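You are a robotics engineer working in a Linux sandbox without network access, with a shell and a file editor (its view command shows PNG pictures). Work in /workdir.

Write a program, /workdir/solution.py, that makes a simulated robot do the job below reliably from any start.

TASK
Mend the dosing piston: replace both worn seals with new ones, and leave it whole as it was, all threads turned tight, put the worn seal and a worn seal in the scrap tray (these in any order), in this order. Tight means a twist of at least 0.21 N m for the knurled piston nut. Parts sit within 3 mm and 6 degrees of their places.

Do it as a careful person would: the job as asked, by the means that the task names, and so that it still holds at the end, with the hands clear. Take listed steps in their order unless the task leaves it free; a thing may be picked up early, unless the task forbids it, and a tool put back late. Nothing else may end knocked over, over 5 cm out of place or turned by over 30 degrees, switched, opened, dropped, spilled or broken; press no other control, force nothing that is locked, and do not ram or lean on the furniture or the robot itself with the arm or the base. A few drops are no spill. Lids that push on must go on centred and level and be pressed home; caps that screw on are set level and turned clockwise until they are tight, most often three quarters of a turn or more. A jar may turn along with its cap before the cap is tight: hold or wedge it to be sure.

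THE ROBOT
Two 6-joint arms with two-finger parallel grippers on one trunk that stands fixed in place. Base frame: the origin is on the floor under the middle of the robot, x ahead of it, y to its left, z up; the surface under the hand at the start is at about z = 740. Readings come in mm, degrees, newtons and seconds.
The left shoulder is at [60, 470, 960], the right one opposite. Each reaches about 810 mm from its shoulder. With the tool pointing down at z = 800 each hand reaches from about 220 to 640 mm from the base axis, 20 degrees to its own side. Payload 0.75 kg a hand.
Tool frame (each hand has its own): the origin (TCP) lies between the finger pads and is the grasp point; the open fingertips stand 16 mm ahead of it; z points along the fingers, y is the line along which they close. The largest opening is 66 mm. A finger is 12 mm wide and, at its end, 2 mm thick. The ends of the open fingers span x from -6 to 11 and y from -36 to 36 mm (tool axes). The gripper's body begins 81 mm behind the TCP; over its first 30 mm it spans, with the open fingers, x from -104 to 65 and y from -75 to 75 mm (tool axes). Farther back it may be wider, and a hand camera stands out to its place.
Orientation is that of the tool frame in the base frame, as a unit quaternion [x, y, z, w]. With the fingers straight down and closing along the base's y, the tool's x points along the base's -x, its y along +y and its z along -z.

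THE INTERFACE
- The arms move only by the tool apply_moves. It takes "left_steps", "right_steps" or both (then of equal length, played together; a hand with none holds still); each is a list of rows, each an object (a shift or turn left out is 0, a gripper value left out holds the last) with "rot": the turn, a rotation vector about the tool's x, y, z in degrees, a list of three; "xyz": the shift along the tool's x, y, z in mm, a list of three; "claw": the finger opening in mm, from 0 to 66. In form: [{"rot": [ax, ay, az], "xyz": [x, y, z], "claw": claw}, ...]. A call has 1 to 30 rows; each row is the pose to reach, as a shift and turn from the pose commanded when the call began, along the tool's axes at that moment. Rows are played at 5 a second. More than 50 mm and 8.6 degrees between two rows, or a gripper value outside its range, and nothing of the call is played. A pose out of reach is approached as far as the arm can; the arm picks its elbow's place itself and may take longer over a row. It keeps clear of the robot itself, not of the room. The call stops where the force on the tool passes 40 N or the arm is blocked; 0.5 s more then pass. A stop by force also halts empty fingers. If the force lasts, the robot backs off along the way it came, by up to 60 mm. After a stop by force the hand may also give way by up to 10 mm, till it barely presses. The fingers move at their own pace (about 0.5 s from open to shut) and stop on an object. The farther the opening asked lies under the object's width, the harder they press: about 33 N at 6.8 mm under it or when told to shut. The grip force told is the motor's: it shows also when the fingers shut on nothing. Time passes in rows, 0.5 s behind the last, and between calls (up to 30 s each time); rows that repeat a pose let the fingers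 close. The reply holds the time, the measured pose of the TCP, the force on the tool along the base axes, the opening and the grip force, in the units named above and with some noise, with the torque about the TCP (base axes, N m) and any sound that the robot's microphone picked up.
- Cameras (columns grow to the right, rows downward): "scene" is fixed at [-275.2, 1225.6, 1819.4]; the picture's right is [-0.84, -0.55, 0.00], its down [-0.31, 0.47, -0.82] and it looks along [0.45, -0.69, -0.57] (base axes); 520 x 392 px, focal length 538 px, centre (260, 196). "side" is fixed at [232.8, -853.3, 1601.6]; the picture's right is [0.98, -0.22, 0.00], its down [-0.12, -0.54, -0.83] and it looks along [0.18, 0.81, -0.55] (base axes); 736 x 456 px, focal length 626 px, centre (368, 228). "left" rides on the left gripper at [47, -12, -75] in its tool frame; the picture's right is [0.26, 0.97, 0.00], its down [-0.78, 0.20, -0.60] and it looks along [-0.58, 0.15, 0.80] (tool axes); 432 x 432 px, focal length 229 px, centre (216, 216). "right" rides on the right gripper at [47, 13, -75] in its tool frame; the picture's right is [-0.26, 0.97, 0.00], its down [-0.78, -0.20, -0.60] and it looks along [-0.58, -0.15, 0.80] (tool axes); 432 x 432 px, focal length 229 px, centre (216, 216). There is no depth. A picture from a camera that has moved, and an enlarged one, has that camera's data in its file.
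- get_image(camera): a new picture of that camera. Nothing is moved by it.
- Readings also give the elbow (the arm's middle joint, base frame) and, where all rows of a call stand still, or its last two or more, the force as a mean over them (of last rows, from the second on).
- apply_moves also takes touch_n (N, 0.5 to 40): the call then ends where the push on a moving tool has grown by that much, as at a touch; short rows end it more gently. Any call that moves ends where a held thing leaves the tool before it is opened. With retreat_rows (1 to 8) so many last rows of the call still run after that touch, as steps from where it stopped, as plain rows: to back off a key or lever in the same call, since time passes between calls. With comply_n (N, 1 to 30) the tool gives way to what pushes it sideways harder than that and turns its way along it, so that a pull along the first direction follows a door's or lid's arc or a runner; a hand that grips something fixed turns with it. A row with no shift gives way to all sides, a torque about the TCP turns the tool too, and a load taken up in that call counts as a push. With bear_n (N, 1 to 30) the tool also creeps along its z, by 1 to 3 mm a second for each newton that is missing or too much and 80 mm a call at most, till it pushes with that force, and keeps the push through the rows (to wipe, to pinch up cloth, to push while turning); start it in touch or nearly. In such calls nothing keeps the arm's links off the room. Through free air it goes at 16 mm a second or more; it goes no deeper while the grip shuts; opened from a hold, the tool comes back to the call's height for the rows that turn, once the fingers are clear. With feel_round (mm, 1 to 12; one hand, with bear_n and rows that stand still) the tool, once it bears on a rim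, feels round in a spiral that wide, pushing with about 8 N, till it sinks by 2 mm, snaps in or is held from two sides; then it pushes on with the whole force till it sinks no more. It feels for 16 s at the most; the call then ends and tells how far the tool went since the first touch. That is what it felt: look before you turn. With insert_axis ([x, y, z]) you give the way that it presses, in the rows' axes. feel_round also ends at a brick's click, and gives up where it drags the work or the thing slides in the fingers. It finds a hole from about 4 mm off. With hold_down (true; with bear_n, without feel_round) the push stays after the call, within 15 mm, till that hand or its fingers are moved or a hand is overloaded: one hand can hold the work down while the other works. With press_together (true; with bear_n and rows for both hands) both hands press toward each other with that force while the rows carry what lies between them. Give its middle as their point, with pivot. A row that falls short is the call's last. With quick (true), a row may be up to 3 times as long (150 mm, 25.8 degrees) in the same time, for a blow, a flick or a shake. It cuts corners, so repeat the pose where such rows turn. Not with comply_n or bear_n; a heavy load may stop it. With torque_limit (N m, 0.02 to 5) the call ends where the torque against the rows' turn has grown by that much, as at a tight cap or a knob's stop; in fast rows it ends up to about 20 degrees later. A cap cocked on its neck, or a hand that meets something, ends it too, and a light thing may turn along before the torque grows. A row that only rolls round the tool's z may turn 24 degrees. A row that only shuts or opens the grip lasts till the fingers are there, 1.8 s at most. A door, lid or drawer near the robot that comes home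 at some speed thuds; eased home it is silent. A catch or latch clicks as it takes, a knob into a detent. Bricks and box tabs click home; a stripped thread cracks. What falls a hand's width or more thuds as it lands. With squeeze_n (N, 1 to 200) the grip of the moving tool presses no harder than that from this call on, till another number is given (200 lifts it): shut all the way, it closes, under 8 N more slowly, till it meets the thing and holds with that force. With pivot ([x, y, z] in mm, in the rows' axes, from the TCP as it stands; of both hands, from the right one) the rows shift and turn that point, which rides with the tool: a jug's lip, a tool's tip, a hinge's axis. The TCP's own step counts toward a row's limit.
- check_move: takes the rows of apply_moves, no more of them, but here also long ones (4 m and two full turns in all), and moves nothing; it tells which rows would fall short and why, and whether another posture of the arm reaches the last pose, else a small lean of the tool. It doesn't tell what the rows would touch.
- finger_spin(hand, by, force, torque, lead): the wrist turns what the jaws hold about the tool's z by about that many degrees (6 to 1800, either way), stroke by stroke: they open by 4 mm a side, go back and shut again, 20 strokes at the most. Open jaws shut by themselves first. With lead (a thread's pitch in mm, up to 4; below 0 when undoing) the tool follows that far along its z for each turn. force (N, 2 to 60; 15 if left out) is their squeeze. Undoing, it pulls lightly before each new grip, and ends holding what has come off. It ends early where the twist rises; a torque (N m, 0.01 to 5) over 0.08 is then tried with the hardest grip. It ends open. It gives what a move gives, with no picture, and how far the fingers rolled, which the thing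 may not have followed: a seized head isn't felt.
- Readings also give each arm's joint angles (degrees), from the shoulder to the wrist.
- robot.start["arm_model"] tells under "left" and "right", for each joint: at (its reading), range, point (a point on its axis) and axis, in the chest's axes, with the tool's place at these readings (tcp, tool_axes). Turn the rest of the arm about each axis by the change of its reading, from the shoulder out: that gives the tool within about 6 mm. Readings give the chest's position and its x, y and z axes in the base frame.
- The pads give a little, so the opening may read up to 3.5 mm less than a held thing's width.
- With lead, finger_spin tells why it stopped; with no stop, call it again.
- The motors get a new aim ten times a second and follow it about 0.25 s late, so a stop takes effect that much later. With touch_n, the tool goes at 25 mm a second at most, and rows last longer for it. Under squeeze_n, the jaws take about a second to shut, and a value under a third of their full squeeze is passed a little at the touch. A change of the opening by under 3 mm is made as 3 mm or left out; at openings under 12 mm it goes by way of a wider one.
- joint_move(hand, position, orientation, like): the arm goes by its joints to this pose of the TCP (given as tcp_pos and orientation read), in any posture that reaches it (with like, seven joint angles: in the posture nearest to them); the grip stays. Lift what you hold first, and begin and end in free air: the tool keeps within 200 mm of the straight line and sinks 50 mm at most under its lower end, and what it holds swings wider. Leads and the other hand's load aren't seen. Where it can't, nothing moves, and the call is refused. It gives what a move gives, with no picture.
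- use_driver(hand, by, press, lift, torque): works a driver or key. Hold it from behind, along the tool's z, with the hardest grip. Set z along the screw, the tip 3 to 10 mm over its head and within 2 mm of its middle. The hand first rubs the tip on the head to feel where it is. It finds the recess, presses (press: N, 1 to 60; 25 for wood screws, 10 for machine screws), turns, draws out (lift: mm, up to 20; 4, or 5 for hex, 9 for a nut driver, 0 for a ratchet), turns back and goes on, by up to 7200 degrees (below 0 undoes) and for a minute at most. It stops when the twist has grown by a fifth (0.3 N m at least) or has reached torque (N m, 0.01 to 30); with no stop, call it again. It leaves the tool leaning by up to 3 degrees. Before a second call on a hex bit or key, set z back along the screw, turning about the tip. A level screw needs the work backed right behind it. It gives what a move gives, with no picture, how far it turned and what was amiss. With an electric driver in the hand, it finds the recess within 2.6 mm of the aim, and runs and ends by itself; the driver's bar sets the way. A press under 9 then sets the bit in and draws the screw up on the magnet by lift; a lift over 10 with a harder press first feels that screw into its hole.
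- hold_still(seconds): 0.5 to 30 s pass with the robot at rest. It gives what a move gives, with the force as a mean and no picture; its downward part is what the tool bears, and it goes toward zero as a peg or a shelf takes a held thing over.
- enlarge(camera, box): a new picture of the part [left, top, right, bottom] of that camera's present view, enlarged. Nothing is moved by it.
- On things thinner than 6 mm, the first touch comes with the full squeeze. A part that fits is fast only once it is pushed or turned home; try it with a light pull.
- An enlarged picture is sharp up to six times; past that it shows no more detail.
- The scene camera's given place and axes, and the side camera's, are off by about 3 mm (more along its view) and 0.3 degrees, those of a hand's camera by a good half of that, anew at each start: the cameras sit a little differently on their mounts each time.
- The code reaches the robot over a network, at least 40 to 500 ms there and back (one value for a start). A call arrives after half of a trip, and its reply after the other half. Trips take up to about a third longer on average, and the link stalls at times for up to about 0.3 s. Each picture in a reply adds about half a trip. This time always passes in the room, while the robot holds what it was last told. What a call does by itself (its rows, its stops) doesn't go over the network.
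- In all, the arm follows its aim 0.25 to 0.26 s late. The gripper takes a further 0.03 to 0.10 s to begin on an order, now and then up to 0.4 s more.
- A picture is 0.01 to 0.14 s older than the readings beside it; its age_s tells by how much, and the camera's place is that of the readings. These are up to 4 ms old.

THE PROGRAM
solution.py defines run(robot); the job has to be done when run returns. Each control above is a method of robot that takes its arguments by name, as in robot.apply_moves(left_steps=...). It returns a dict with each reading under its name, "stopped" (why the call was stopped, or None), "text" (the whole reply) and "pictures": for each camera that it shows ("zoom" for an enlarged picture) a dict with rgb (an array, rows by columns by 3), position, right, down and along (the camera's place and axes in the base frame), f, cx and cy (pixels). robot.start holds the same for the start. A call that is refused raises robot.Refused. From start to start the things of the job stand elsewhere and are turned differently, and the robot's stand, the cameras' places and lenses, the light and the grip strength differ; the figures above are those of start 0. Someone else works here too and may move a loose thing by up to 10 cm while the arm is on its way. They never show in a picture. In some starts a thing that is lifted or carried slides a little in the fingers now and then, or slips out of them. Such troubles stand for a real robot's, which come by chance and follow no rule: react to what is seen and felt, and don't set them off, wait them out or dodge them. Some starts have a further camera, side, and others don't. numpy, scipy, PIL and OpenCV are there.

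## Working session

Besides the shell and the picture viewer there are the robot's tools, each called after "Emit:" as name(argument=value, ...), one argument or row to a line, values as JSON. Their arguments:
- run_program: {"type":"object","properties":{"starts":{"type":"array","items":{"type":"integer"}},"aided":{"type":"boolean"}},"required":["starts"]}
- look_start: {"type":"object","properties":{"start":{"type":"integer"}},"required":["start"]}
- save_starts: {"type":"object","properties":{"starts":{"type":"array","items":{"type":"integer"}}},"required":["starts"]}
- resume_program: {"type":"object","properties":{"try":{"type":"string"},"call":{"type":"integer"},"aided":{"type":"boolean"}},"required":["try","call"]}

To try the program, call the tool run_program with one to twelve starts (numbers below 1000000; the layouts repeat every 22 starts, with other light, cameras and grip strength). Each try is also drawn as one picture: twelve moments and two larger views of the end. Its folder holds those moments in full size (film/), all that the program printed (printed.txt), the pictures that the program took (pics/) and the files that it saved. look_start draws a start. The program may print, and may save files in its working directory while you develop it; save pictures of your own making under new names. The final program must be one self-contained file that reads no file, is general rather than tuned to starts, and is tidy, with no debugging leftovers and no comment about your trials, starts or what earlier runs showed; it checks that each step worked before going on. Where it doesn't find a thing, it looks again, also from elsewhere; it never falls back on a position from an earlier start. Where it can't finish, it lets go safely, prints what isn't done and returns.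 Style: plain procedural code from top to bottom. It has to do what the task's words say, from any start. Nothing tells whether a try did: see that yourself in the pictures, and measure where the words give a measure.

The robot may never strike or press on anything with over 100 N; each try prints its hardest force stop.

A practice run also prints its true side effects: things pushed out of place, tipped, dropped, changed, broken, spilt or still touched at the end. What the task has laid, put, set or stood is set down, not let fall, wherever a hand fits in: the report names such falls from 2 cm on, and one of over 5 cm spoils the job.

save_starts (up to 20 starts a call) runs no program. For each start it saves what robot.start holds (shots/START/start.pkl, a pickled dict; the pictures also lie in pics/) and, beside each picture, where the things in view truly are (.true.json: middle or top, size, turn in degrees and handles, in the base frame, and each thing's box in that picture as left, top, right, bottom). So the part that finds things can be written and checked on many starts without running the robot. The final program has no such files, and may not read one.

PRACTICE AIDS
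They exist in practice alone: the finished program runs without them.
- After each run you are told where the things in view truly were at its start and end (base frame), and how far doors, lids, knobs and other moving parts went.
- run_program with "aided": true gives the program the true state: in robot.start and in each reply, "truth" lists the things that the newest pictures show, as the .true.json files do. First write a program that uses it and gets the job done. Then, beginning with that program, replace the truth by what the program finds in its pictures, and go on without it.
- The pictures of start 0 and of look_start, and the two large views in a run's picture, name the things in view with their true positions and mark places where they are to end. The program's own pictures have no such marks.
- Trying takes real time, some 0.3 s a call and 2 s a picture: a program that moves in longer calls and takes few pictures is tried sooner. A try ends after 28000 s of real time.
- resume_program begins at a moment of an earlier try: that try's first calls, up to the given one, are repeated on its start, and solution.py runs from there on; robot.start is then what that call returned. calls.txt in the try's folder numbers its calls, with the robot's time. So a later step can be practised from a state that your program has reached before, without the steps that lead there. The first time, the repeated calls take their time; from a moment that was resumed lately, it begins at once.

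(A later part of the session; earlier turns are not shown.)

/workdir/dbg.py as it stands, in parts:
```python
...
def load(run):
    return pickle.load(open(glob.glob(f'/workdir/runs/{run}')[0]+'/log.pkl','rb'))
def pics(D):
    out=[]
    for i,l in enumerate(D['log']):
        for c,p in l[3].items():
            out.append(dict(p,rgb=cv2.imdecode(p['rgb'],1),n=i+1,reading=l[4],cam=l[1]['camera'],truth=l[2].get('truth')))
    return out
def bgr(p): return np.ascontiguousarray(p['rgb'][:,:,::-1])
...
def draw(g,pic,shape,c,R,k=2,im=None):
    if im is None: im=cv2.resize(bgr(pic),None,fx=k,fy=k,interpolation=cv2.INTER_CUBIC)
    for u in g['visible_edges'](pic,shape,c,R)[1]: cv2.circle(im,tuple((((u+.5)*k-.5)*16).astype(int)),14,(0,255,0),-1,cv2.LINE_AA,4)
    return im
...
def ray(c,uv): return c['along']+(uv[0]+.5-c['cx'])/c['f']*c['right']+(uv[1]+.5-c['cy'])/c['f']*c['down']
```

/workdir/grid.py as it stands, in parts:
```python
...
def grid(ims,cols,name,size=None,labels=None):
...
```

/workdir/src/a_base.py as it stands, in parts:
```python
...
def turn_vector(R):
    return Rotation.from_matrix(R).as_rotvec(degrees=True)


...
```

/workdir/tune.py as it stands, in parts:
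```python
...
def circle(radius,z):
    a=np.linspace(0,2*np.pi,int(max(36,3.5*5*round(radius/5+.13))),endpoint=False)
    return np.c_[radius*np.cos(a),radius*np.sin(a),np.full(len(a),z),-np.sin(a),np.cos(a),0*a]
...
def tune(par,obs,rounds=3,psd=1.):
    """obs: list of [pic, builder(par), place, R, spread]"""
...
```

```bash
cd /workdir; cat exp/e9.py; cat exp/proj.py; cat grid.py; ls start0/pics; cat shots/0/pics/*scene*.true.json | head -80; cat exp/vis0.py
```

```text
def zoomat(h,P,half):
    p,R=tool(h); s=1 if h=='left' else -1
    c=dict(position=p+R@[47,-12.5*s,-75],right=R@[.255*s,.967,0],down=R@[-.776,.204*s,-.597],along=R@[-.577,.152*s,.802],f=229.2,cx=216,cy=216)
    u=project(c,P)+.5; r=max(half*c['f']/((P-c['position'])@c['along']),36); u=np.clip(u,r,432-r)
    return call('enlarge',camera=h,box=[int(u[0]-r),int(u[1]-r),int(u[0]+r),int(u[1]+r)])['pictures']['zoom']
def run(robot):
    S.update(robot=robot,reading=robot.start,aim={},adrift={})
    P=thing('guide ring')[0]; P[2]=740
    h=min(SHOULDER,key=lambda x:length(P-SHOULDER[x])); o='right' if h=='left' else 'left'
    p=SHOULDER[o]+[200,0,140]; jump(o,inverse(o,p,upright(o,p)))
    def near(p,yaw=0,lean=0):
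        p=np.array(p,float); d=(p-SHOULDER[h])*[1,1,0]; d/=length(d)
        while inverse(h,p,upright(h,p,yaw,lean),5) is None: p-=5*d
        return p
    p=near(P+[0,0,280]); jump(h,inverse(h,p,upright(h,p,-120)))
    for yaw in (-120,0,120):
        glide(h,p,upright(h,p,yaw),66,last=10); call('get_image',camera=h); zoomat(h,P+[0,0,80],70); note('survey')
    p=near(P+[0,0,190]); glide(h,p,upright(h,p),last=5); zoomat(h,P+[0,0,90],60); note('close')
    for yaw in (60,-60):
        glide(h,p,upright(h,p,yaw),last=5); zoomat(h,P+[0,0,90],60); note('close')
    s=min(thing('new seal'),key=lambda x:length(x-SHOULDER[h])+(500 if length(x[:2]-P[:2])<100 or x[0]<260 else 0))
    p=near([s[0],s[1],930]); glide(h,p,upright(h,p),last=5); zoomat(h,s,60); note('seal far')
    p=s+[0,0,70]; glide(h,p,upright(h,p)); zoomat(h,s,40); note('seal'); settle(h,p)
    for w in (66,46,26):
        relax(h,w,3); p,R=tool(h); zoomat(h,p+R@[0,0,5],50); note('fingers',opening(h))
        if w==66: call('get_image',camera=h)
    relax(h,66,3)
    p=s+[0,0,45]; glide(h,p,upright(h,p)); zoomat(h,s,35); note('seal near'); settle(h,p)
    p=s+[0,0,70]; glide(h,p,upright(h,p,0,20)); zoomat(h,s,35); note('seal lean'); settle(h,p)
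    for t in thing('scrap')[:1]:
        p=near([p[0],p[1],930]); glide(h,p,upright(h,p),last=5)
        p=near([t[0],t[1],930]); glide(h,p,upright(h,p),last=5); call('get_image',camera=h); note('tray')
    dump()
def project(c,P):
    d=np.asarray(P,float)-c['position']; z=d@c['along']
    return np.stack([c['cx']-.5+c['f']*(d@c['right'])/z,c['cy']-.5+c['f']*(d@c['down'])/z],-1)
import cv2,numpy as np,sys
def grid(ims,cols,name,size=None,labels=None):
    ims=[cv2.imread(i) if isinstance(i,str) else i for i in ims]
    if size: ims=[cv2.resize(i,(int(i.shape[1]*size/i.shape[0]),size),interpolation=cv2.INTER_AREA) for i in ims]
    H=max(i.shape[0] for i in ims);W=max(i.shape[1] for i in ims)
    rows=(len(ims)+cols-1)//cols
    o=np.zeros((rows*H,cols*W,3),np.uint8)
    for k,i in enumerate(ims):
        y,x=k//cols*H,k%cols*W
        o[y:y+i.shape[0],x:x+i.shape[1]]=i
        if labels: cv2.putText(o,str(labels[k]),(x+4,y+16),0,0.5,(0,255,255),1,cv2.LINE_AA)
    cv2.imwrite(name,o,[1,90])
if __name__=='__main__':
    d=sys.argv[1];cols=int(sys.argv[2]);size=int(sys.argv[3])
    import glob
    f=[glob.glob(f'{d}/pics/{int(a):03d}_*.png')[0] for a in sys.argv[4:]]
    grid(f,cols,'/workdir/v/a.jpg',size or None,[x.split('/')[-1] for x in f])
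000_left.json
000_left.png
000_right.json
000_right.png
000_scene.json
000_scene.png
000_side.json
000_side.png
{"time_s": 0.0, "things": [{"name": "new seal", "centre": [639.0, 78.0, 745.0], "size": [50.0, 48.0, 11.0], "yaw": -90.0, "tilt": 0, "foot_top_z": [740.0, 751.0], "box": [211, 207, 219, 218]}, {"name": "guide ring", "centre": [542.0, 163.0, 834.0], "size": [49.0, 47.0, 16.0], "yaw": -90.0, "tilt": 0, "foot_top_z": [826.0, 842.0], "box": [218, 212, 234, 220]}, {"name": "new seal", "centre": [406.0, 1.0, 745.0], "size": [50.0, 48.0, 11.0], "yaw": 19.0, "tilt": 0, "foot_top_z": [740.0, 751.0], "box": [283, 219, 298, 230]}, {"name": "follower plate", "centre": [542.0, 163.0, 858.0], "size": [46.0, 44.0, 11.0], "yaw": -90.0, "tilt": 0, "foot_top_z": [853.0, 864.0], "box": [219, 203, 234, 213]}, {"name": "knurled piston nut", "centre": [542.0, 163.0, 872.0], "size": [30.0, 29.0, 16.0], "yaw": -90.0, "tilt": 0, "foot_top_z": [864.0, 880.0], "box": [221, 199, 231, 209]}, {"name": "worn seal", "centre": [542.0, 163.0, 820.0], "size": [50.0, 48.0, 11.0], "yaw": -90.0, "tilt": 0, "foot_top_z": [815.0, 826.0], "box": [218, 215, 235, 223]}, {"name": "worn seal", "centre": [542.0, 163.0, 847.0], "size": [50.0, 48.0, 11.0], "yaw": -90.0, "tilt": 0, "foot_top_z": [842.0, 853.0], "box": [218, 208, 235, 216]}, {"name": "scrap", "top": [410.0, 182.0, 744.0], "size": [94.0, 134.0], "yaw": -119.0}, {"name": "white spares box left front ear", "centre": [430.0, -115.0, 741.0], "handles": [[407.0, -126.0, 741.0]], "moves": "turns", "axis": [0.0, 1.0, 0.0], "pivot": [459.0, -115.0, 741.0], "now": -0.0, "shut_open": [90.0, 0.0], "box": [291, 200, 309, 211]}, {"name": "white spares box inner wall", "centre": [373.0, -222.0, 741.0], "handles": [[356.0, -222.0, 741.0]], "moves": "turns", "axis":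 [0.0, 1.0, 0.0], "pivot": [398.0, -222.0, 741.0], "now": -0.0, "shut_open": [90.0, 0.0]}, {"name": "white spares box wall top", "centre": [401.0, -222.0, 741.0], "moves": "turns", "axis": [0.0, 1.0, 0.0], "pivot": [405.0, -222.0, 741.0], "now": -0.0, "shut_open": [90.0, 0.0]}, {"name": "white spares box front wall", "centre": [430.0, -222.0, 741.0], "moves": "turns", "axis": [0.0, 1.0, 0.0], "pivot": [456.0, -222.0, 741.0], "now": -0.0, "shut_open": [90.0, 0.0], "box": [299, 196, 308, 203]}, {"name": "white spares box left side", "centre": [522.0, -115.0, 741.0], "moves": "turns", "axis": [1.0, 0.0, 0.0], "pivot": [522.0, -141.0, 741.0], "now": -0.0, "shut_open": [90.0, 0.0], "box": [260, 188, 298, 207]}, {"name": "white spares box", "centre": [522.0, -222.0, 741.0], "size": [163.0, 133.0, 3.0], "yaw": -90.0, "tilt": 0, "foot_top_z": [740.0, 743.0], "box": [266, 168, 301, 200]}, {"name": "white spares box right front ear", "centre": [430.0, -330.0, 741.0], "handles": [[407.0, -325.0, 741.0]], "moves": "turns", "axis": [0.0, 1.0, 0.0], "pivot": [459.0, -330.0, 741.0], "now": -0.0, "shut_open": [90.0, 0.0]}, {"name": "scrap tray", "centre": [410.0, 182.0, 754.0], "size": [100.0, 140.0, 28.0], "yaw": -119.0, "tilt": 0, "foot_top_z": [740.0, 768.0], "box": [235, 232, 284, 273]}]}import numpy as np, cv2
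from scipy.spatial.transform import Rotation as Rot
def Rv(v): return Rot.from_rotvec(np.radians(v)).as_matrix()
def rv(R): return np.degrees(Rot.from_matrix(R).as_rotvec())
def project(c,P):
    d=np.asarray(P,float)-c['position']; z=d@c['along']
    return np.stack([c['cx']-.5+c['f']*(d@c['right'])/z,c['cy']-.5+c['f']*(d@c['down'])/z],-1)
def ray(c,uv):
    uv=np.asarray(uv,float)
    return c['along']+(uv[...,:1]+.5-c['cx'])/c['f']*c['right']+(uv[...,1:]+.5-c['cy'])/c['f']*c['down']
def onplane(c,uv,z):
    d=ray(c,uv); return c['position']+d*((z-c['position'][2])/d[...,2:])
def circle(r,z,n=None):
    n=n or int(max(24,r*3.5)); a=np.arange(n)*2*np.pi/n
    return np.c_[r*np.cos(a),r*np.sin(a),np.full(n,z),-np.sin(a),np.cos(a),np.zeros(n)]
def line(a,b,step=2.5):
    a=np.array(a,float);b=np.array(b,float);L=np.linalg.norm(b-a);n=int(L/step)+1
    t=(np.arange(n)+.5)/n
    return np.c_[a+t[:,None]*(b-a),np.tile((b-a)/L,(n,1))]
def hidden(P,eye,rings,boxes=()):
    d=eye-P; out=np.zeros(len(P),bool); dz=np.where(np.abs(d[:,2])<1e-9,1e-9,d[:,2])
    for r,ri,z0,z1 in rings:
        ta=(z0-P[:,2])/dz;tb=(z1-P[:,2])/dz
        t0=np.clip(np.minimum(ta,tb),0,1);t1=np.clip(np.maximum(ta,tb),0,1)
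        tm=np.clip(-(P[:,:2]*d[:,:2]).sum(1)/((d[:,:2]**2).sum(1)+1e-9),t0,t1)
        rad=lambda t:np.hypot(*(P[:,:2]+t[:,None]*d[:,:2]).T)
        out|=(t1>t0+1e-4)&(rad(tm)<r-.05)&(np.maximum(rad(t0),rad(t1))>ri+.05)
    for lo,hi in boxes:
        dd=np.where(np.abs(d)<1e-9,1e-9,d)
        ta=(np.array(lo)+.05-P)/dd;tb=(np.array(hi)-.05-P)/dd
        out|=np.maximum(np.minimum(ta,tb).max(1),0)<np.minimum(np.maximum(ta,tb).min(1),1)
    return out
def feat(pic,s=0.8):
    return cv2.GaussianBlur(np.log(pic['rgb'].astype(np.float32)+25),(0,0),s)
def sample(im,uv):
    return cv2.remap(im,uv[...,0].astype(np.float32),uv[...,1].astype(np.float32),cv2.INTER_LINEAR,borderMode=cv2.BORDER_REPLICATE)
def visible(pic,model,c,R,mask=None):
    E=model['edges']; eye=R.T@(pic['position']-c)
    ok=~hidden(E[:,:3],eye,model['rings'],model.get('boxes',()))
    P=E[:,:3]@R.T+c; uv=project(pic,P); t=project(pic,P+.1*E[:,3:6]@R.T)-uv
    t/=np.linalg.norm(t,axis=1)[:,None]; H,W=pic['rgb'].shape[:2]
    ok&=(uv>3).all(1)&(uv[:,0]<W-4)&(uv[:,1]<H-4)
    if mask is not None: ok[ok]&=~mask[uv[ok,1].round().astype(int),uv[ok,0].round().astype(int)]
    return np.flatnonzero(ok),uv[ok],np.c_[t[ok,1],-t[ok,0]]
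def match(F,uv,n,L):
    s=np.arange(-L-1,L+1.01,.5); t=np.c_[-n[:,1],n[:,0]]
    pr=sum(sample(F,uv[:,None]+s[None,:,None]*n[:,None]+k*t[:,None]) for k in(-2,-1,0,1,2))/5
    g=pr[:,2:]-pr[:,:-2]; m=g.mean(2,keepdims=True)
    g=np.sqrt(m[...,0]**2+3*((g-m)**2).sum(2)); s=s[1:-1]
    pk=np.zeros_like(g); pk[:,1:-1]=np.where((g[:,1:-1]>=g[:,2:])&(g[:,1:-1]>g[:,:-2]),g[:,1:-1],0)
    j=np.argmax(pk/(pk+.12)*np.exp(-.5*(s/(.6*L))**2),1).clip(1,len(s)-2); i=np.arange(len(j))
    a,b,c=g[i,j-1],g[i,j],g[i,j+1]
    off=s[j]+.25*np.clip((a-c)/np.minimum(a-2*b+c,-1e-6),-1,1)
    st=pk[i,j]
    return off,st**2/(st**2+.035**2)
def refine(pic,F,model,c,R,Ls=(8,6,4,3,2.5,2.5),mask=None,prior=None):
    c0,R0=c,R
    for L in Ls:
        idx,uv,n=visible(pic,model,c,R,mask)
        if len(idx)<8: return c,R,0,None
        off,w=match(F,uv,n,L); tgt=uv+off[:,None]*n; X=model['edges'][idx,:3]
        for it in range(4):
            Q=X@R.T; u=project(pic,Q+c); e=((tgt-u)*n).sum(1)
            Jp=np.stack([((project(pic,Q+c+.01*a)-u)*n).sum(1)/.01 for a in np.eye(3)],1)
            Jm=np.c_[Jp,np.radians(np.cross(Q,Jp))]
            ww=w/(1+(e/(.22*L))**2)
            sg=np.array(prior if prior is not None else [30,30,30,10,10,10.])
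            A=Jm.T@(Jm*ww[:,None])/4+np.diag(1/sg**2)
            d=np.linalg.solve(A,Jm.T@(ww*e)/4+np.r_[c0-c,rv(R0@R.T)]/sg**2)
            c=c+d[:3];R=Rv(d[3:])@R
    return c,R,float((w*np.exp(-.5*(e/.8)**2)).mean()),dict(idx=idx,tgt=tgt,n=n,w=ww,e=e,sd=np.sqrt(np.diag(np.linalg.inv(A))))
def search(pic,model,c,R,spread,mask=None,N=3000,keep=4,seed=0):
    rng=np.random.default_rng(seed); spread=np.array(spread,float)
    idx,uv,n=visible(pic,model,c,R,mask); X=model['edges'][idx,:3]
    px=pic['f']/((c-pic['position'])@pic['along'])
    D=np.zeros((1,6)); H,W=pic['rgb'].shape[:2]
    for k,(sh,blur) in enumerate(((1,.8),(.3,.6),(.12,.35),(.05,.2))):
        s=max(1,blur*px); F=feat(pic,s)
        gx=cv2.Sobel(F,-1,1,0)*s/8;gy=cv2.Sobel(F,-1,0,1)*s/8
        def dot(a,b): ma=a.mean(2);mb=b.mean(2); return ma*mb+3*((a*b).sum(2)-3*ma*mb)
        A,B,C=dot(gx,gx),dot(gx,gy),dot(gy,gy); m=A+C+.03**2
        T=np.dstack([(A-C)/m,2*B/m])
        D=np.vstack([D,D[rng.integers(len(D),size=N)]+rng.uniform(-1,1,(N,6))*spread*sh])
        Rs=Rot.from_rotvec(np.radians(D[:,3:])).as_matrix()@R
        u=project(pic,np.einsum('kij,nj->kni',Rs,X)+c+D[:,None,:3])
        t=sample(T,u)
        sc=(t[...,0]*(n[:,0]**2-n[:,1]**2)+t[...,1]*2*n[:,0]*n[:,1]).mean(1)
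        D=D[np.argsort(-sc)[:(60,30,15,keep)[k]]]
    return [(c+d[:3],Rv(d[3:])@R) for d in D]
def draw(pic,model,c,R,k=2,info=None):
    im=cv2.resize(pic['rgb'][:,:,::-1],None,fx=k,fy=k,interpolation=cv2.INTER_CUBIC)
    idx,uv,n=visible(pic,model,c,R)
    for u in uv: cv2.circle(im,tuple((((u+.5)*k-.5)*16).astype(int)),16,(0,255,0),-1,cv2.LINE_AA,4)
    return im
```

View /workdir/start0/pics/000_side.png

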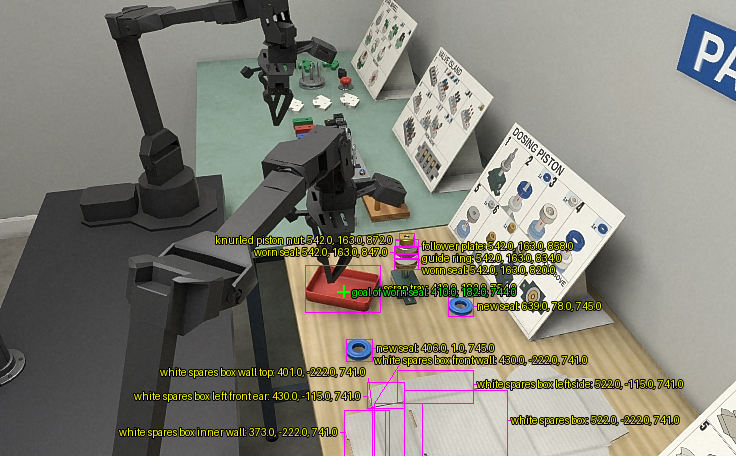

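```bash
cd /workdir; cat > an12.py <<'E'
from dbg import *
ims=[]
for run in ('013_start12','013_start9'):
    P=pics(load(run))
    ims+=[bgr(P[i]) for i in (0,1,6,9,10,15,16,12)]
    print([P[i]['rgb'].shape for i in (0,1,6,9,10,15,16,12)])
grid(ims,4,'v/a.jpg',400)
E
python3 an12.py; python3 grid.py runs/009_start4 4 400 77 116 153 188 223 73 112 184 218 95 170 205; cp v/a.jpg v/b.jpg; python3 an12.py
```

```text
[(432, 432, 3), (432, 432, 3), (432, 432, 3), (432, 432, 3), (432, 432, 3), (432, 432, 3), (432, 432, 3), (432, 432, 3)]
[(432, 432, 3), (432, 432, 3), (432, 432, 3), (432, 432, 3), (432, 432, 3), (432, 432, 3), (432, 432, 3), (432, 432, 3)]
[(432, 432, 3), (432, 432, 3), (432, 432, 3), (432, 432, 3), (432, 432, 3), (432, 432, 3), (432, 432, 3), (432, 432, 3)]
[(432, 432, 3), (432, 432, 3), (432, 432, 3), (432, 432, 3), (432, 432, 3), (432, 432, 3), (432, 432, 3), (432, 432, 3)]
```

View /workdir/v/a.jpg

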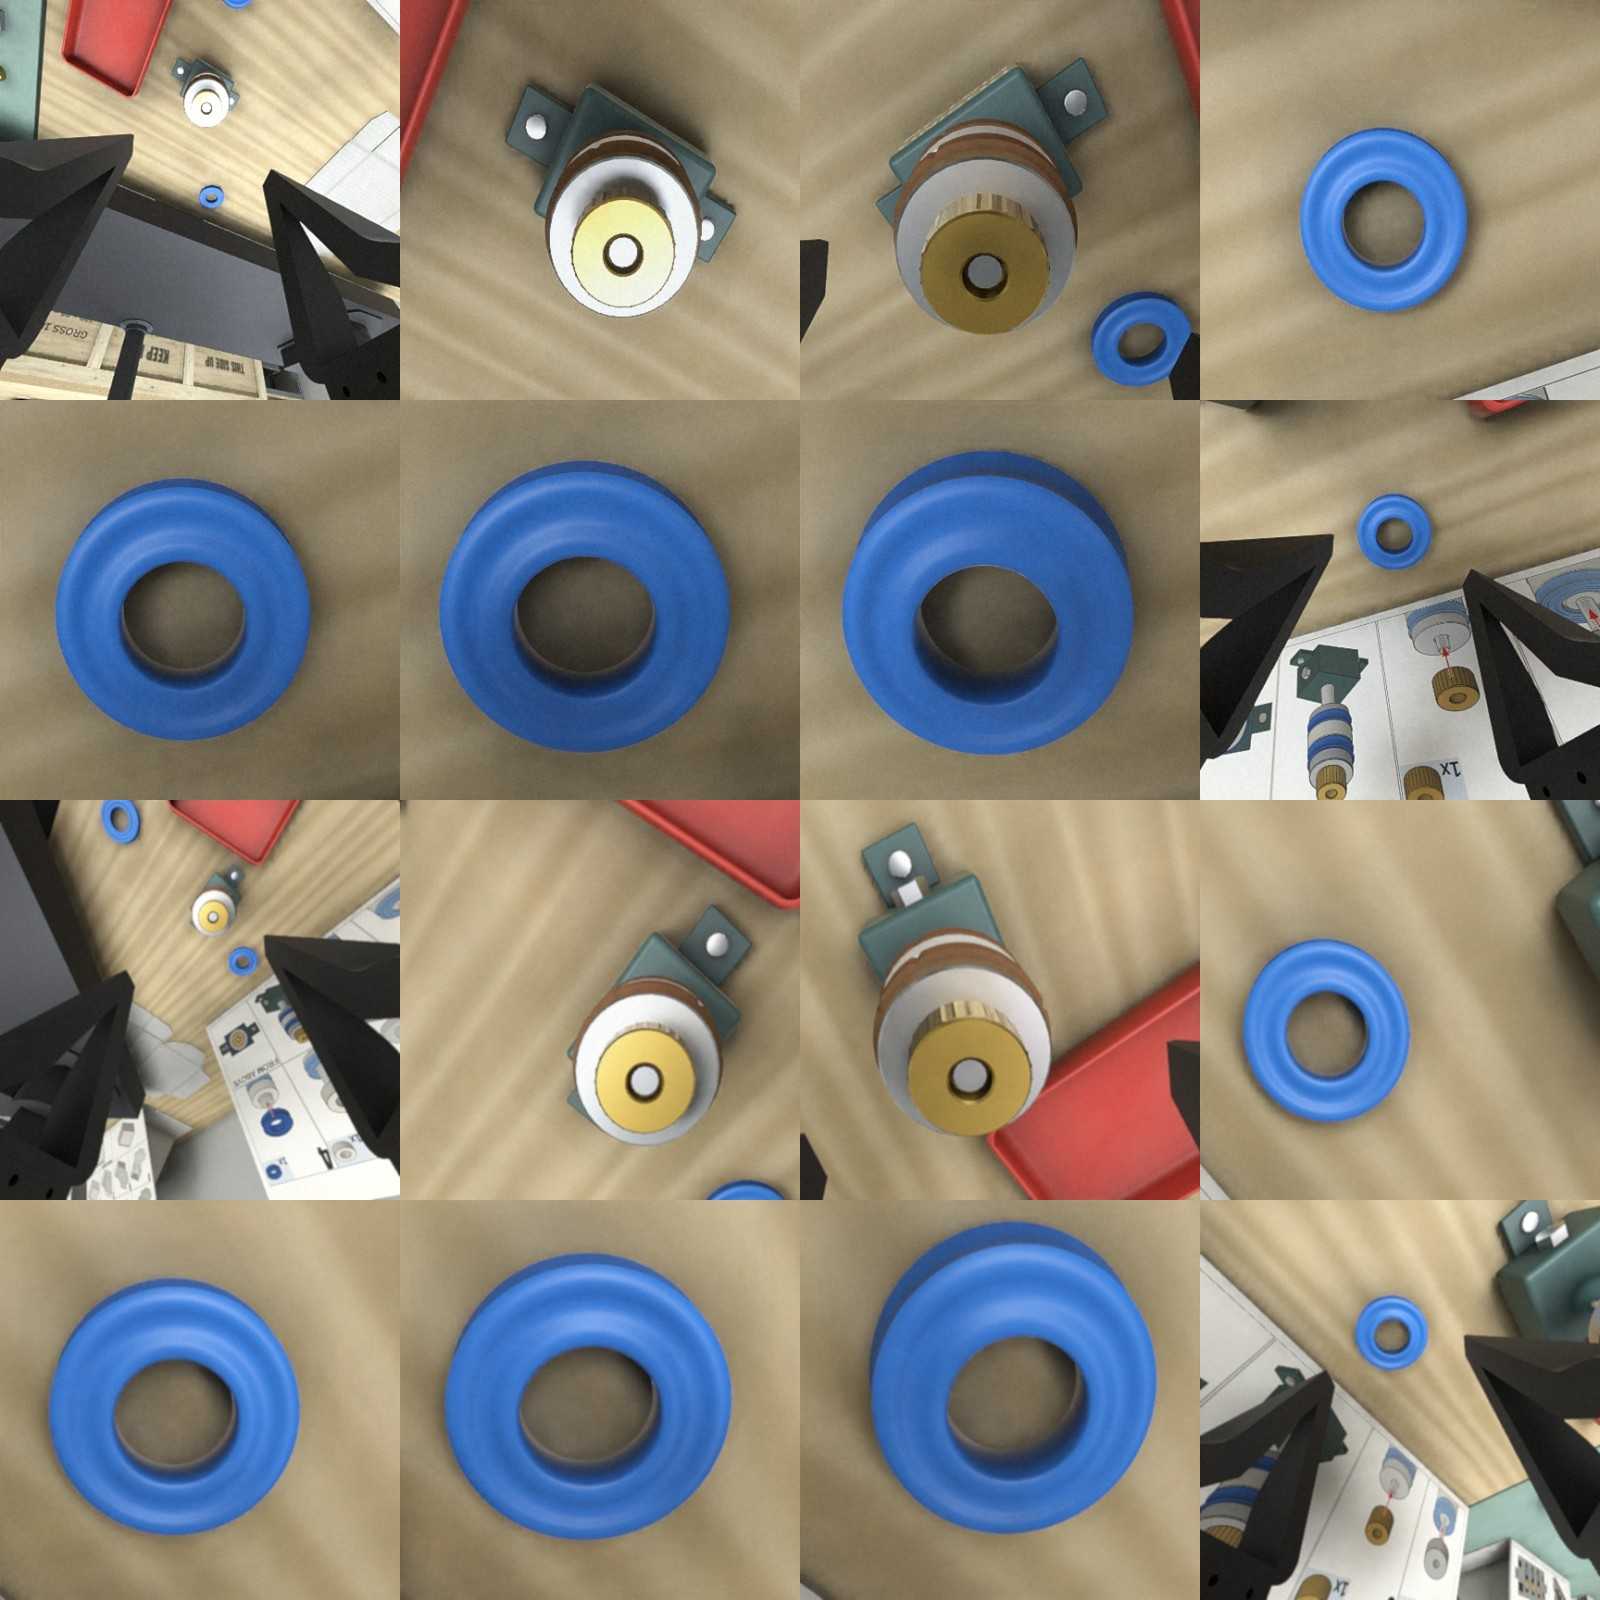

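View /workdir/v/b.jpg

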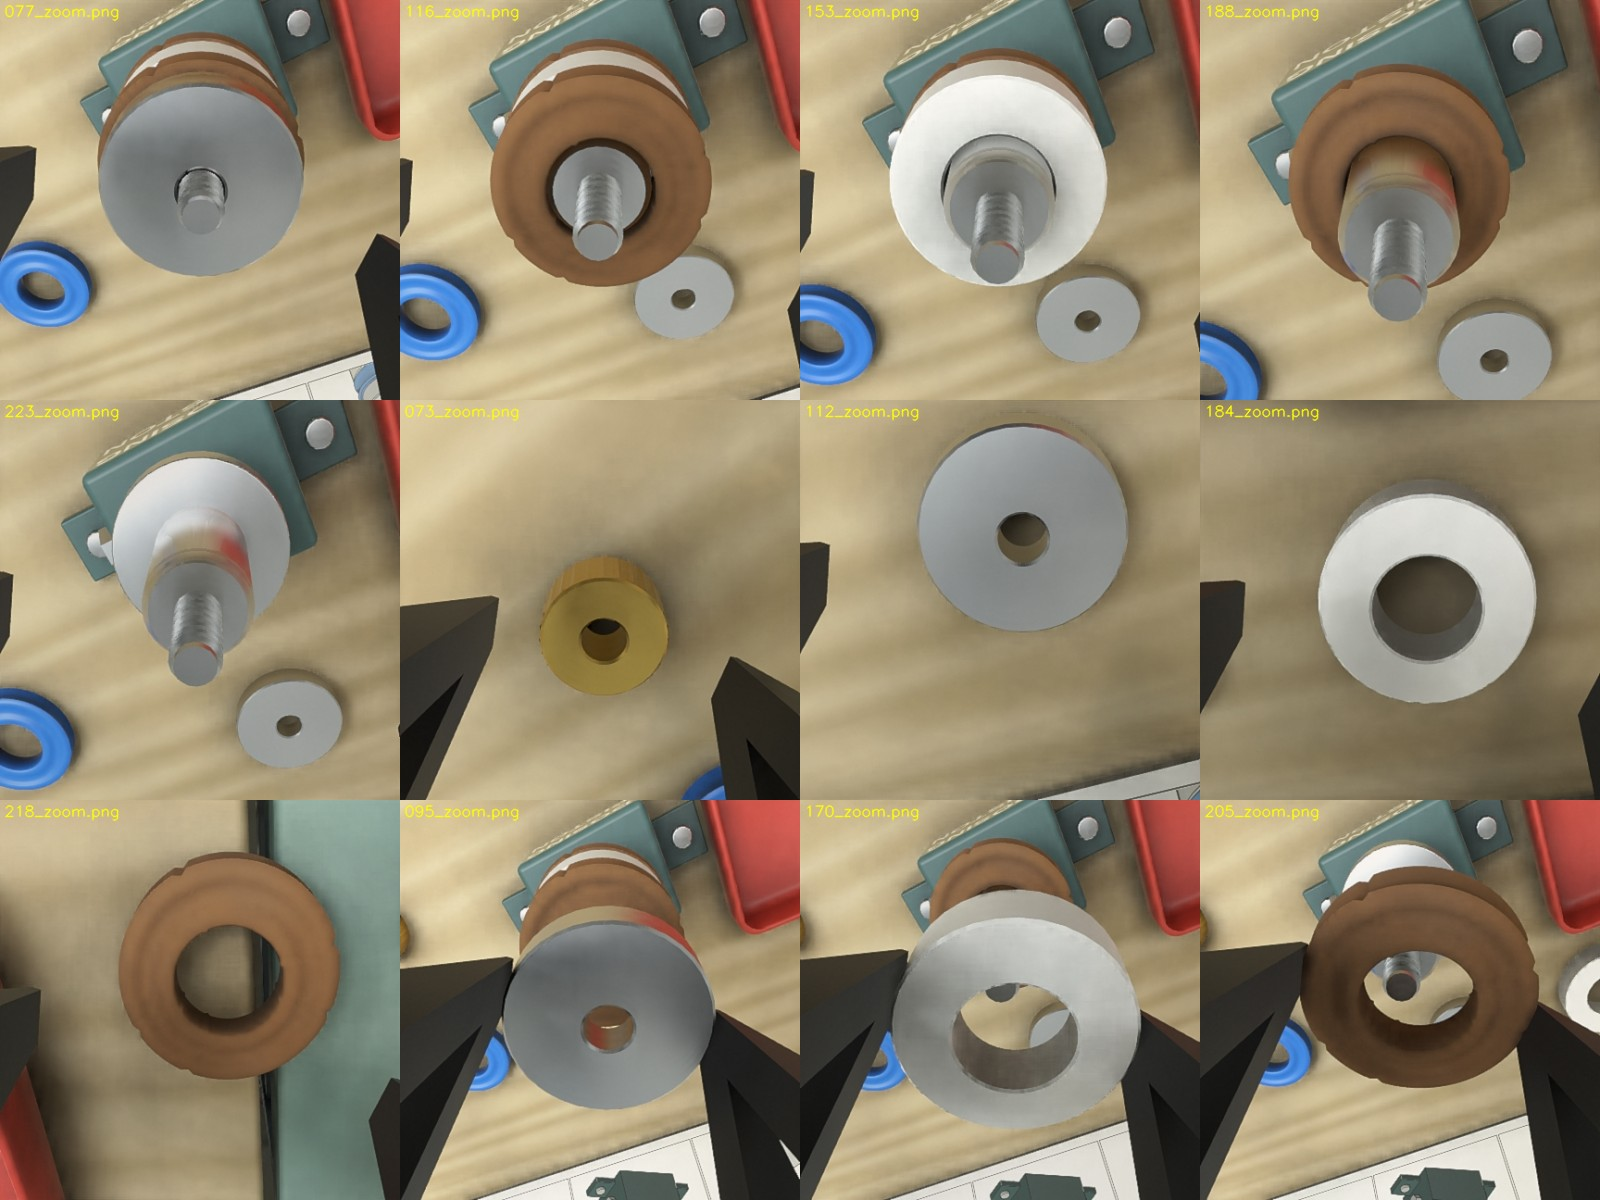

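```bash
cd /workdir; cat runs/009_start4/pics/077_zoom.json; ls runs/009_start4/pics | tr '\n' ' '; cat exp/e6.py | head -70; python3 - <<'E'
import pickle
L=pickle.load(open('/workdir/runs/009_start4/log.pkl','rb'))
print(type(L),len(L)); print([type(x) for x in L[0]], L[0][0], L[0][1]); 
E
```

```text
{"position": [396.0, 133.0, 971.6], "right": [0.4758, 0.8794, 0.0178], "down": [0.682, -0.3816, 0.6239], "along": [0.5555, -0.2847, -0.7813], "f": 543.9, "cx": 216.0, "cy": 329.9, "age_s": 0.033}057_zoom.json 057_zoom.png 069_zoom.json 069_zoom.png 073_zoom.json 073_zoom.png 077_zoom.json 077_zoom.png 078_zoom.json 078_zoom.png 079_zoom.json 079_zoom.png 085_zoom.json 085_zoom.png 086_zoom.json 086_zoom.png 094_zoom.json 094_zoom.png 095_zoom.json 095_zoom.png 108_zoom.json 108_zoom.png 112_zoom.json 112_zoom.png 116_zoom.json 116_zoom.png 117_zoom.json 117_zoom.png 118_zoom.json 118_zoom.png 124_zoom.json 124_zoom.png 125_zoom.json 125_zoom.png 133_zoom.json 133_zoom.png 134_zoom.json 134_zoom.png 145_zoom.json 145_zoom.png 148_zoom.json 148_zoom.png 153_zoom.json 153_zoom.png 154_zoom.json 154_zoom.png 155_zoom.json 155_zoom.png 160_zoom.json 160_zoom.png 162_zoom.json 162_zoom.png 169_zoom.json 169_zoom.png 170_zoom.json 170_zoom.png 180_zoom.json 180_zoom.png 184_zoom.json 184_zoom.png 188_zoom.json 188_zoom.png 189_zoom.json 189_zoom.png 190_zoom.json 190_zoom.png 196_zoom.json 196_zoom.png 197_zoom.json 197_zoom.png 204_zoom.json 204_zoom.png 205_zoom.json 205_zoom.png 215_zoom.json 215_zoom.png 218_zoom.json 218_zoom.png 223_zoom.json 223_zoom.png 224_zoom.json 224_zoom.png 225_zoom.json 225_zoom.png def report(tag,r):
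    log(tag,[(t['name'][:6],t['centre'],t['tilt']) for t in r['truth'] if 'centre' in t and 'spares' not in t['name']])
def snap(cam,P,half,tag=''):
    zoom_at(cam,np.array(P,float),half); log('pic',len(LOG),tag)
    if 'truth' in LOG[-1][2]: report('   truth',LOG[-1][2])
def line_to(h,dp,n,claw=None,**k):
    A=S['arm'][h]; p,R=S['cmd'][h]; q=S['qc'][h]; qs=[]
    for i in range(n):
        q=A.ik(p+np.array(dp)*(i+1)/n,R,q); qs.append(q)
    return play(h,qs,claw,**k)
def park(h,xy,zt,A,Rt,claw):
    p=pose(S['r'],h)[0]; R=A@down(h,xy)
    glide(h,[xy[0],xy[1],p[2]],R,last=10)
    glide(h,[xy[0],xy[1],zt+20],R,last=5); rep(h,'above table')
    for i in range(8):
        z0=pose(S['r'],h)[0][2]; line_to(h,[0,0,-5],2); rep(h,'  down')
        if z0-pose(S['r'],h)[0][2]<1.5: break
    snap('side',[xy[0],xy[1],760],50,'on table')
    relax(h,claw=claw,n=2); rep(h,'open')
    glide(h,[xy[0],xy[1],zt+30],R,last=5); snap(h,np.array([xy[0],xy[1],745.]),50,'parked')
    glide(h,[xy[0],xy[1],930],R,last=10)
def run(robot):
    st=pickle.load(open('/workdir/shots/4/start.pkl','rb')); st['arm_model']
    setup(robot,st) if False else None
    S['robot']=robot; S['r']=robot.hold_still(seconds=.5); S['cmd']={h:pose(S['r'],h) for h in SH}
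    S['arm']={h:Arm(st,h) for h in SH}; S['cams']=st['pictures']; S['qc']={x:qnow(x) for x in SH}
    h='left'; P=np.array([442,113,880.]); A=Rv([0,-2.23,0]); R=A@down(h,P); c=np.array([441.19,110.71,884.02])-R@[1.9,.3,0]
    at=lambda z:c+A@[0,0,z-880]
    try:
        sync(h,at(945),R)
        park(h,[410,-10],762,A,R,45)
        for name,zb,zt,spot in (('plate',853,864,[560,90]),('seal',842,853,[310,130]),('guide',826,842,[550,180]),('seal',815,826,[400,320])):
            glide(h,at(930),R,claw=66,last=10); glide(h,at(895),R,last=5)
            snap(h,at(zt),45,'before '+name); snap('side',[442,113,840],50); snap('scene',[442,113,840],50)
            g=at(zb+17.5); glide(h,g,R); trim(h,g,R,n=2); relax(h,claw=0,n=3); rep(h,'gripped '+name)
            snap('side',[442,113,zb],40,'gripped'); snap(h,at(zt),45)
            q=qnow(h); c0,b0=band(h,q)
            glide(h,pose(S['r'],h)[0]+A@[0,0,2],pose(S['r'],h)[1]); rep(h,'up 2')
            for i in range(4):
                line_to(h,A@[0,0,4],2); rep(h,'  up')
            glide(h,at(905),R,last=3); rep(h,'clear'); snap('side',[442,113,870],50,'lifted'); snap(h,at(880),50)
            glide(h,at(935),R,last=5)
            park(h,spot,761,A,R,66)
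        glide(h,at(930),R,claw=66,last=10); glide(h,at(895),R,last=5)
        snap(h,at(840),45,'bare'); snap('side',[442,113,840],50); snap('scene',[442,113,840],50)
    except robot.Refused as e: log('refused',e)
    dump()
<class 'list'> 149
[<class 'str'>, <class 'dict'>, <class 'dict'>, <class 'dict'>, <class 'dict'>, <class 'dict'>] joint_move {'hand': 'left', 'position': [439.84320804313484, 109.19350630690616, 949.0168183706228], 'orientation': [0.3669387492267149, 0.9300415550546044, 0.007141684160162947, 0.01810128544893184]}
```

```bash
cd /workdir; cat >> dbg.py <<'E'
import json
def filepic(run,n):
    f=glob.glob(f'/workdir/runs/{run}/pics/{n:03d}_*.png')[0]
    c={k:(np.array(v) if isinstance(v,list) else v) for k,v in json.load(open(f[:-3]+'json')).items()}
    return dict(c,rgb=np.ascontiguousarray(cv2.imread(f)[:,:,::-1]))
E
cat > an13.py <<'E'
from tune import *
import sys
def ring(p,k,z=0):
    return [circle(p[k+'ro'],z+p[k+'zt']),circle(p[k+'rb'],z+p[k+'zb']),circle(p[k+'ri'],z+p[k+'zi']),circle(p[k+'rj'],z+p[k+'zj'])]
def sealb(p):
    return dict(edges=np.vstack([circle(25,10),circle(p['rb'],p['zb']),circle(p['ri'],p['zi']),circle(p['ri'],p['zj'])]),rings=[(24.9,p['ri']+.1,max(p['zb'],p['zj']),min(10,p['zi']))])
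obs=[]
for run in ('013_start12','013_start9','013_start5','013_start16'):
    P=pics(load(run))
    for i in (9,10,15,16):
        pic=P[i]; r=pic['rgb'].astype(float); m=(r[...,2]>r[...,0]*1.6)&(r[...,2]>80)
        n,l,st,ce=cv2.connectedComponentsWithStats(m.astype(np.uint8)); k=1+np.argmax(st[1:,4]); d=ray(pic,ce[k]); c=pic['position']+d*(746-pic['position'][2])/d[2]-[0,0,6]
        obs.append([pic,sealb,c,np.eye(3),[5,5,10,7,7,0]])
par=tune(dict(rb=25,zb=1,ri=12.6,zi=10,zj=1),obs,4,1)
for o in obs: print(o[2],turn_vector(o[3]))
grid([draw(globals(),o[0],o[1](par),o[2],o[3],1.5) for o in obs[:8]],4,'v/a.jpg',400)
E
time python3 an13.py
```

```text
q [0.64 0.67 0.67 0.71 0.63 0.62 0.63 0.67 0.65 0.66 0.66 0.57 0.68 0.69 0.64 0.64]
q [0.7  0.81 0.82 0.83 0.64 0.76 0.78 0.81 0.71 0.82 0.82 0.78 0.75 0.85 0.83 0.8 ]
q [0.71 0.83 0.85 0.86 0.65 0.78 0.8  0.82 0.72 0.85 0.85 0.82 0.79 0.88 0.86 0.82]
q [0.72 0.84 0.86 0.85 0.67 0.79 0.81 0.82 0.73 0.86 0.85 0.82 0.82 0.88 0.87 0.82]
rb=24.94(0.04) zb=1.09(0.17) ri=12.31(0.02) zi=10.08(0.07) zj=1.07(0.09)
[509.94 125.2  740.8 ] [-1.82 -1.72  0.  ]
[508.2  128.3  740.31] [-1.6  -0.77  0.  ]
[507.63 128.87 740.35] [-1.54 -0.71  0.  ]
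[507.99 129.26 742.52] [-1.2  -0.76  0.  ]
[ 446.94 -284.3   738.75] [-1.68 -6.87  0.03]
[ 437.63 -268.64  737.63] [-4.78 -3.01 -0.04]
[ 434.87 -265.96  737.11] [-4.6  -2.77  0.  ]
[ 432.76 -261.83  737.05] [-5.19 -2.92  0.01]
[433.58  37.43 742.86] [-0.86  4.9  -0.03]
[444.17  39.15 743.09] [-0.53  4.98  0.  ]
[446.11  39.26 742.94] [-0.54  5.    0.  ]
[448.77  43.71 740.14] [ 0.68  3.73 -0.06]
[277.29 -37.74 746.47] [-3.62  1.94  0.04]
[287.53 -32.43 745.95] [-2.72  4.75 -0.  ]
[290.   -31.05 745.45] [-2.6   4.74 -0.  ]
[291.66 -28.69 744.04] [-2.93  5.53  0.  ]
real	0m11.343s
user	0m11.270s
sys	0m0.467s
```

View /workdir/v/a.jpg

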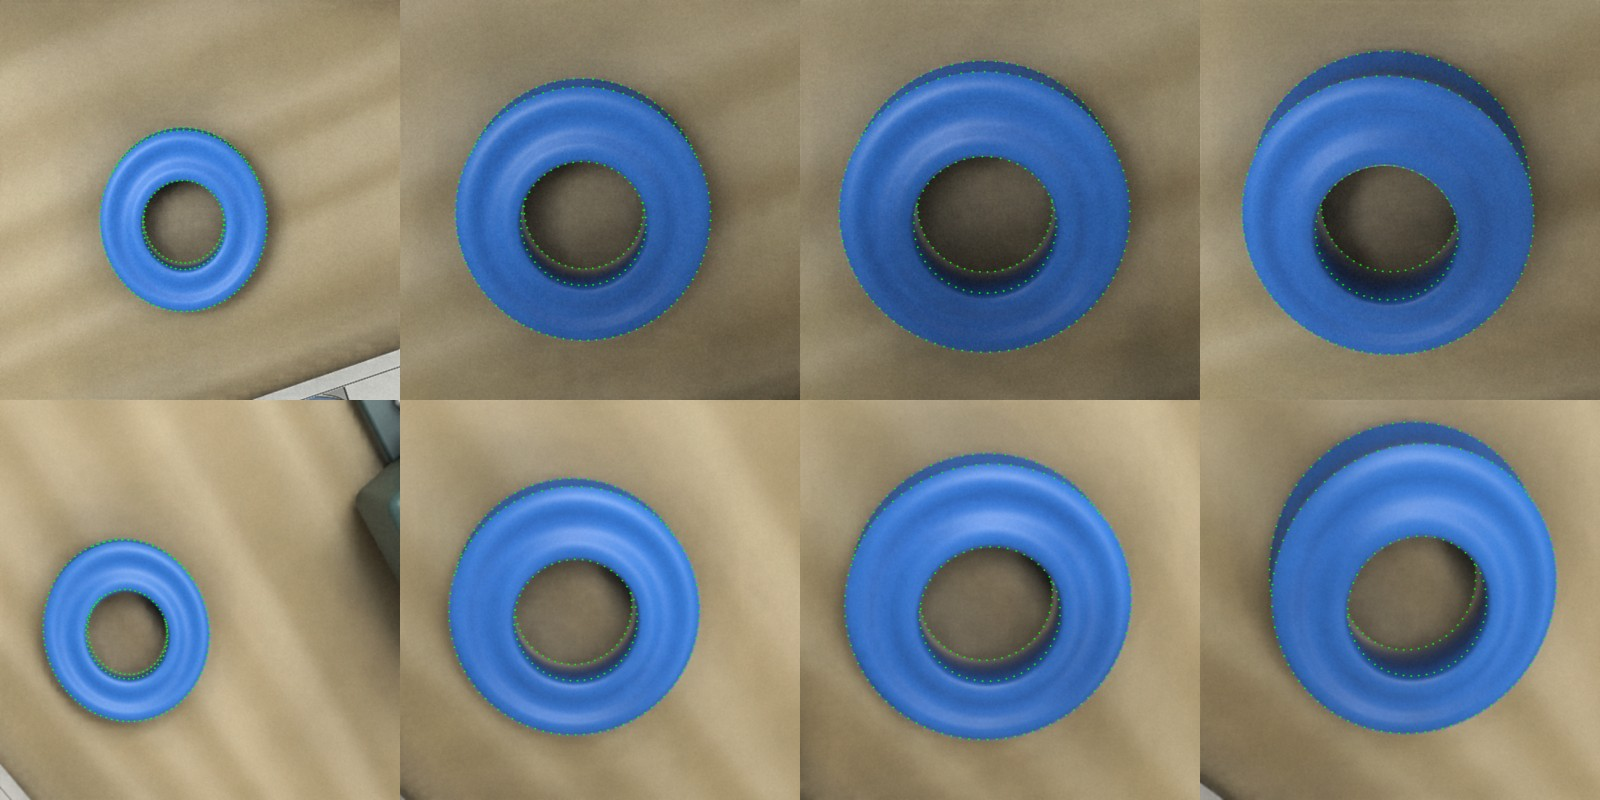

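```bash
cd /workdir; cat > an14.py <<'E'
from tune import *
def part(p,k,h,z=0):
    # top face edge, bottom edge, hole top, hole bottom
    E=[circle(p[k+'rt'],z+p[k+'zt']),circle(p[k+'rb'],z+p[k+'zb']),circle(p[k+'ri'],z+h),circle(p[k+'rj'],z+p[k+'zj'])]
    return E,[(min(p[k+'rt'],p[k+'rb'])-.02,max(p[k+'ri'],p[k+'rj'])+.02,z+max(p[k+'zb'],p[k+'zj']),z+min(p[k+'zt'],h))]
def mk(k,h):
    def b(p):
        E,Rg=part(p,k,h); return dict(edges=np.vstack(E),rings=Rg)
    return b
def at(pic,uv,z,h):
    d=ray(pic,np.array(uv)*432/400); return pic['position']+d*(z-pic['position'][2])/d[2]-[0,0,h]
F=lambda n:filepic('009_start4',n)
if __name__=='__main__':
    ims=[]
    for k,h,par,ob in (('p',11,dict(prt=22.4,pzt=11,prb=23,pzb=.8,pri=5.8,prj=5.5,pzj=.5),[(112,(222,138),751),(95,(208,227),893)]),
                     ('g',16,dict(grt=24,gzt=16,grb=24.5,gzb=.8,gri=13.2,grj=12.8,gzj=.5),[(184,(228,208),756),(170,(215,233),900)]),
                     ('n',16,dict(nrt=14.6,nzt=15.5,nrb=15,nzb=.8,nri=5.7,nrj=5.2,nzj=.5),[(73,(203,240),756)])):
        obs=[[F(n),mk(k,h),at(F(n),uv,z,h),np.eye(3),[10,10,15,7,7,0]] for n,uv,z in ob]
        par=tune(par,obs,4,.4)
        for o in obs: print(o[2],turn_vector(o[3])); ims.append(draw(globals(),o[0],o[1](par),o[2],o[3],1.5))
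    grid(ims,3,'v/a.jpg',600)
E
time python3 an14.py
```

```text
q [0.67 0.67]
q [0.66 0.7 ]
q [0.65 0.73]
q [0.67 0.76]
prt=22.56(0.26) pzt=11.13(0.20) prb=22.98(0.27) pzb=0.90(0.35) pri=5.51(0.09) prj=5.57(0.16) pzj=0.59(0.36)
[544.66 103.55 742.92] [ 0.6  -1.62 -0.  ]
[441.8  112.27 890.55] [-1.4  -3.83  0.02]
q [0.54 0.6 ]
q [0.66 0.64]
q [0.64 0.65]
q [0.68 0.67]
grt=24.25(0.24) gzt=15.59(0.18) grb=24.49(0.25) gzb=0.66(0.33) gri=12.95(0.15) grj=12.44(0.16) gzj=0.53(0.31)
[548.08 187.42 744.44] [ 0.49 -2.27  0.01]
[439.06 116.   895.59] [1.02 0.06 0.  ]
q [0.75]
q [0.84]
q [0.85]
q [0.85]
nrt=14.77(0.26) nzt=15.33(0.25) nrb=14.89(0.29) nzb=0.91(0.38) nri=5.84(0.13) nrj=5.19(0.25) nzj=0.51(0.38)
[413.85 -11.34 745.66] [-0.4  -2.21 -0.01]
real	0m4.057s
user	0m3.976s
sys	0m0.366s
```

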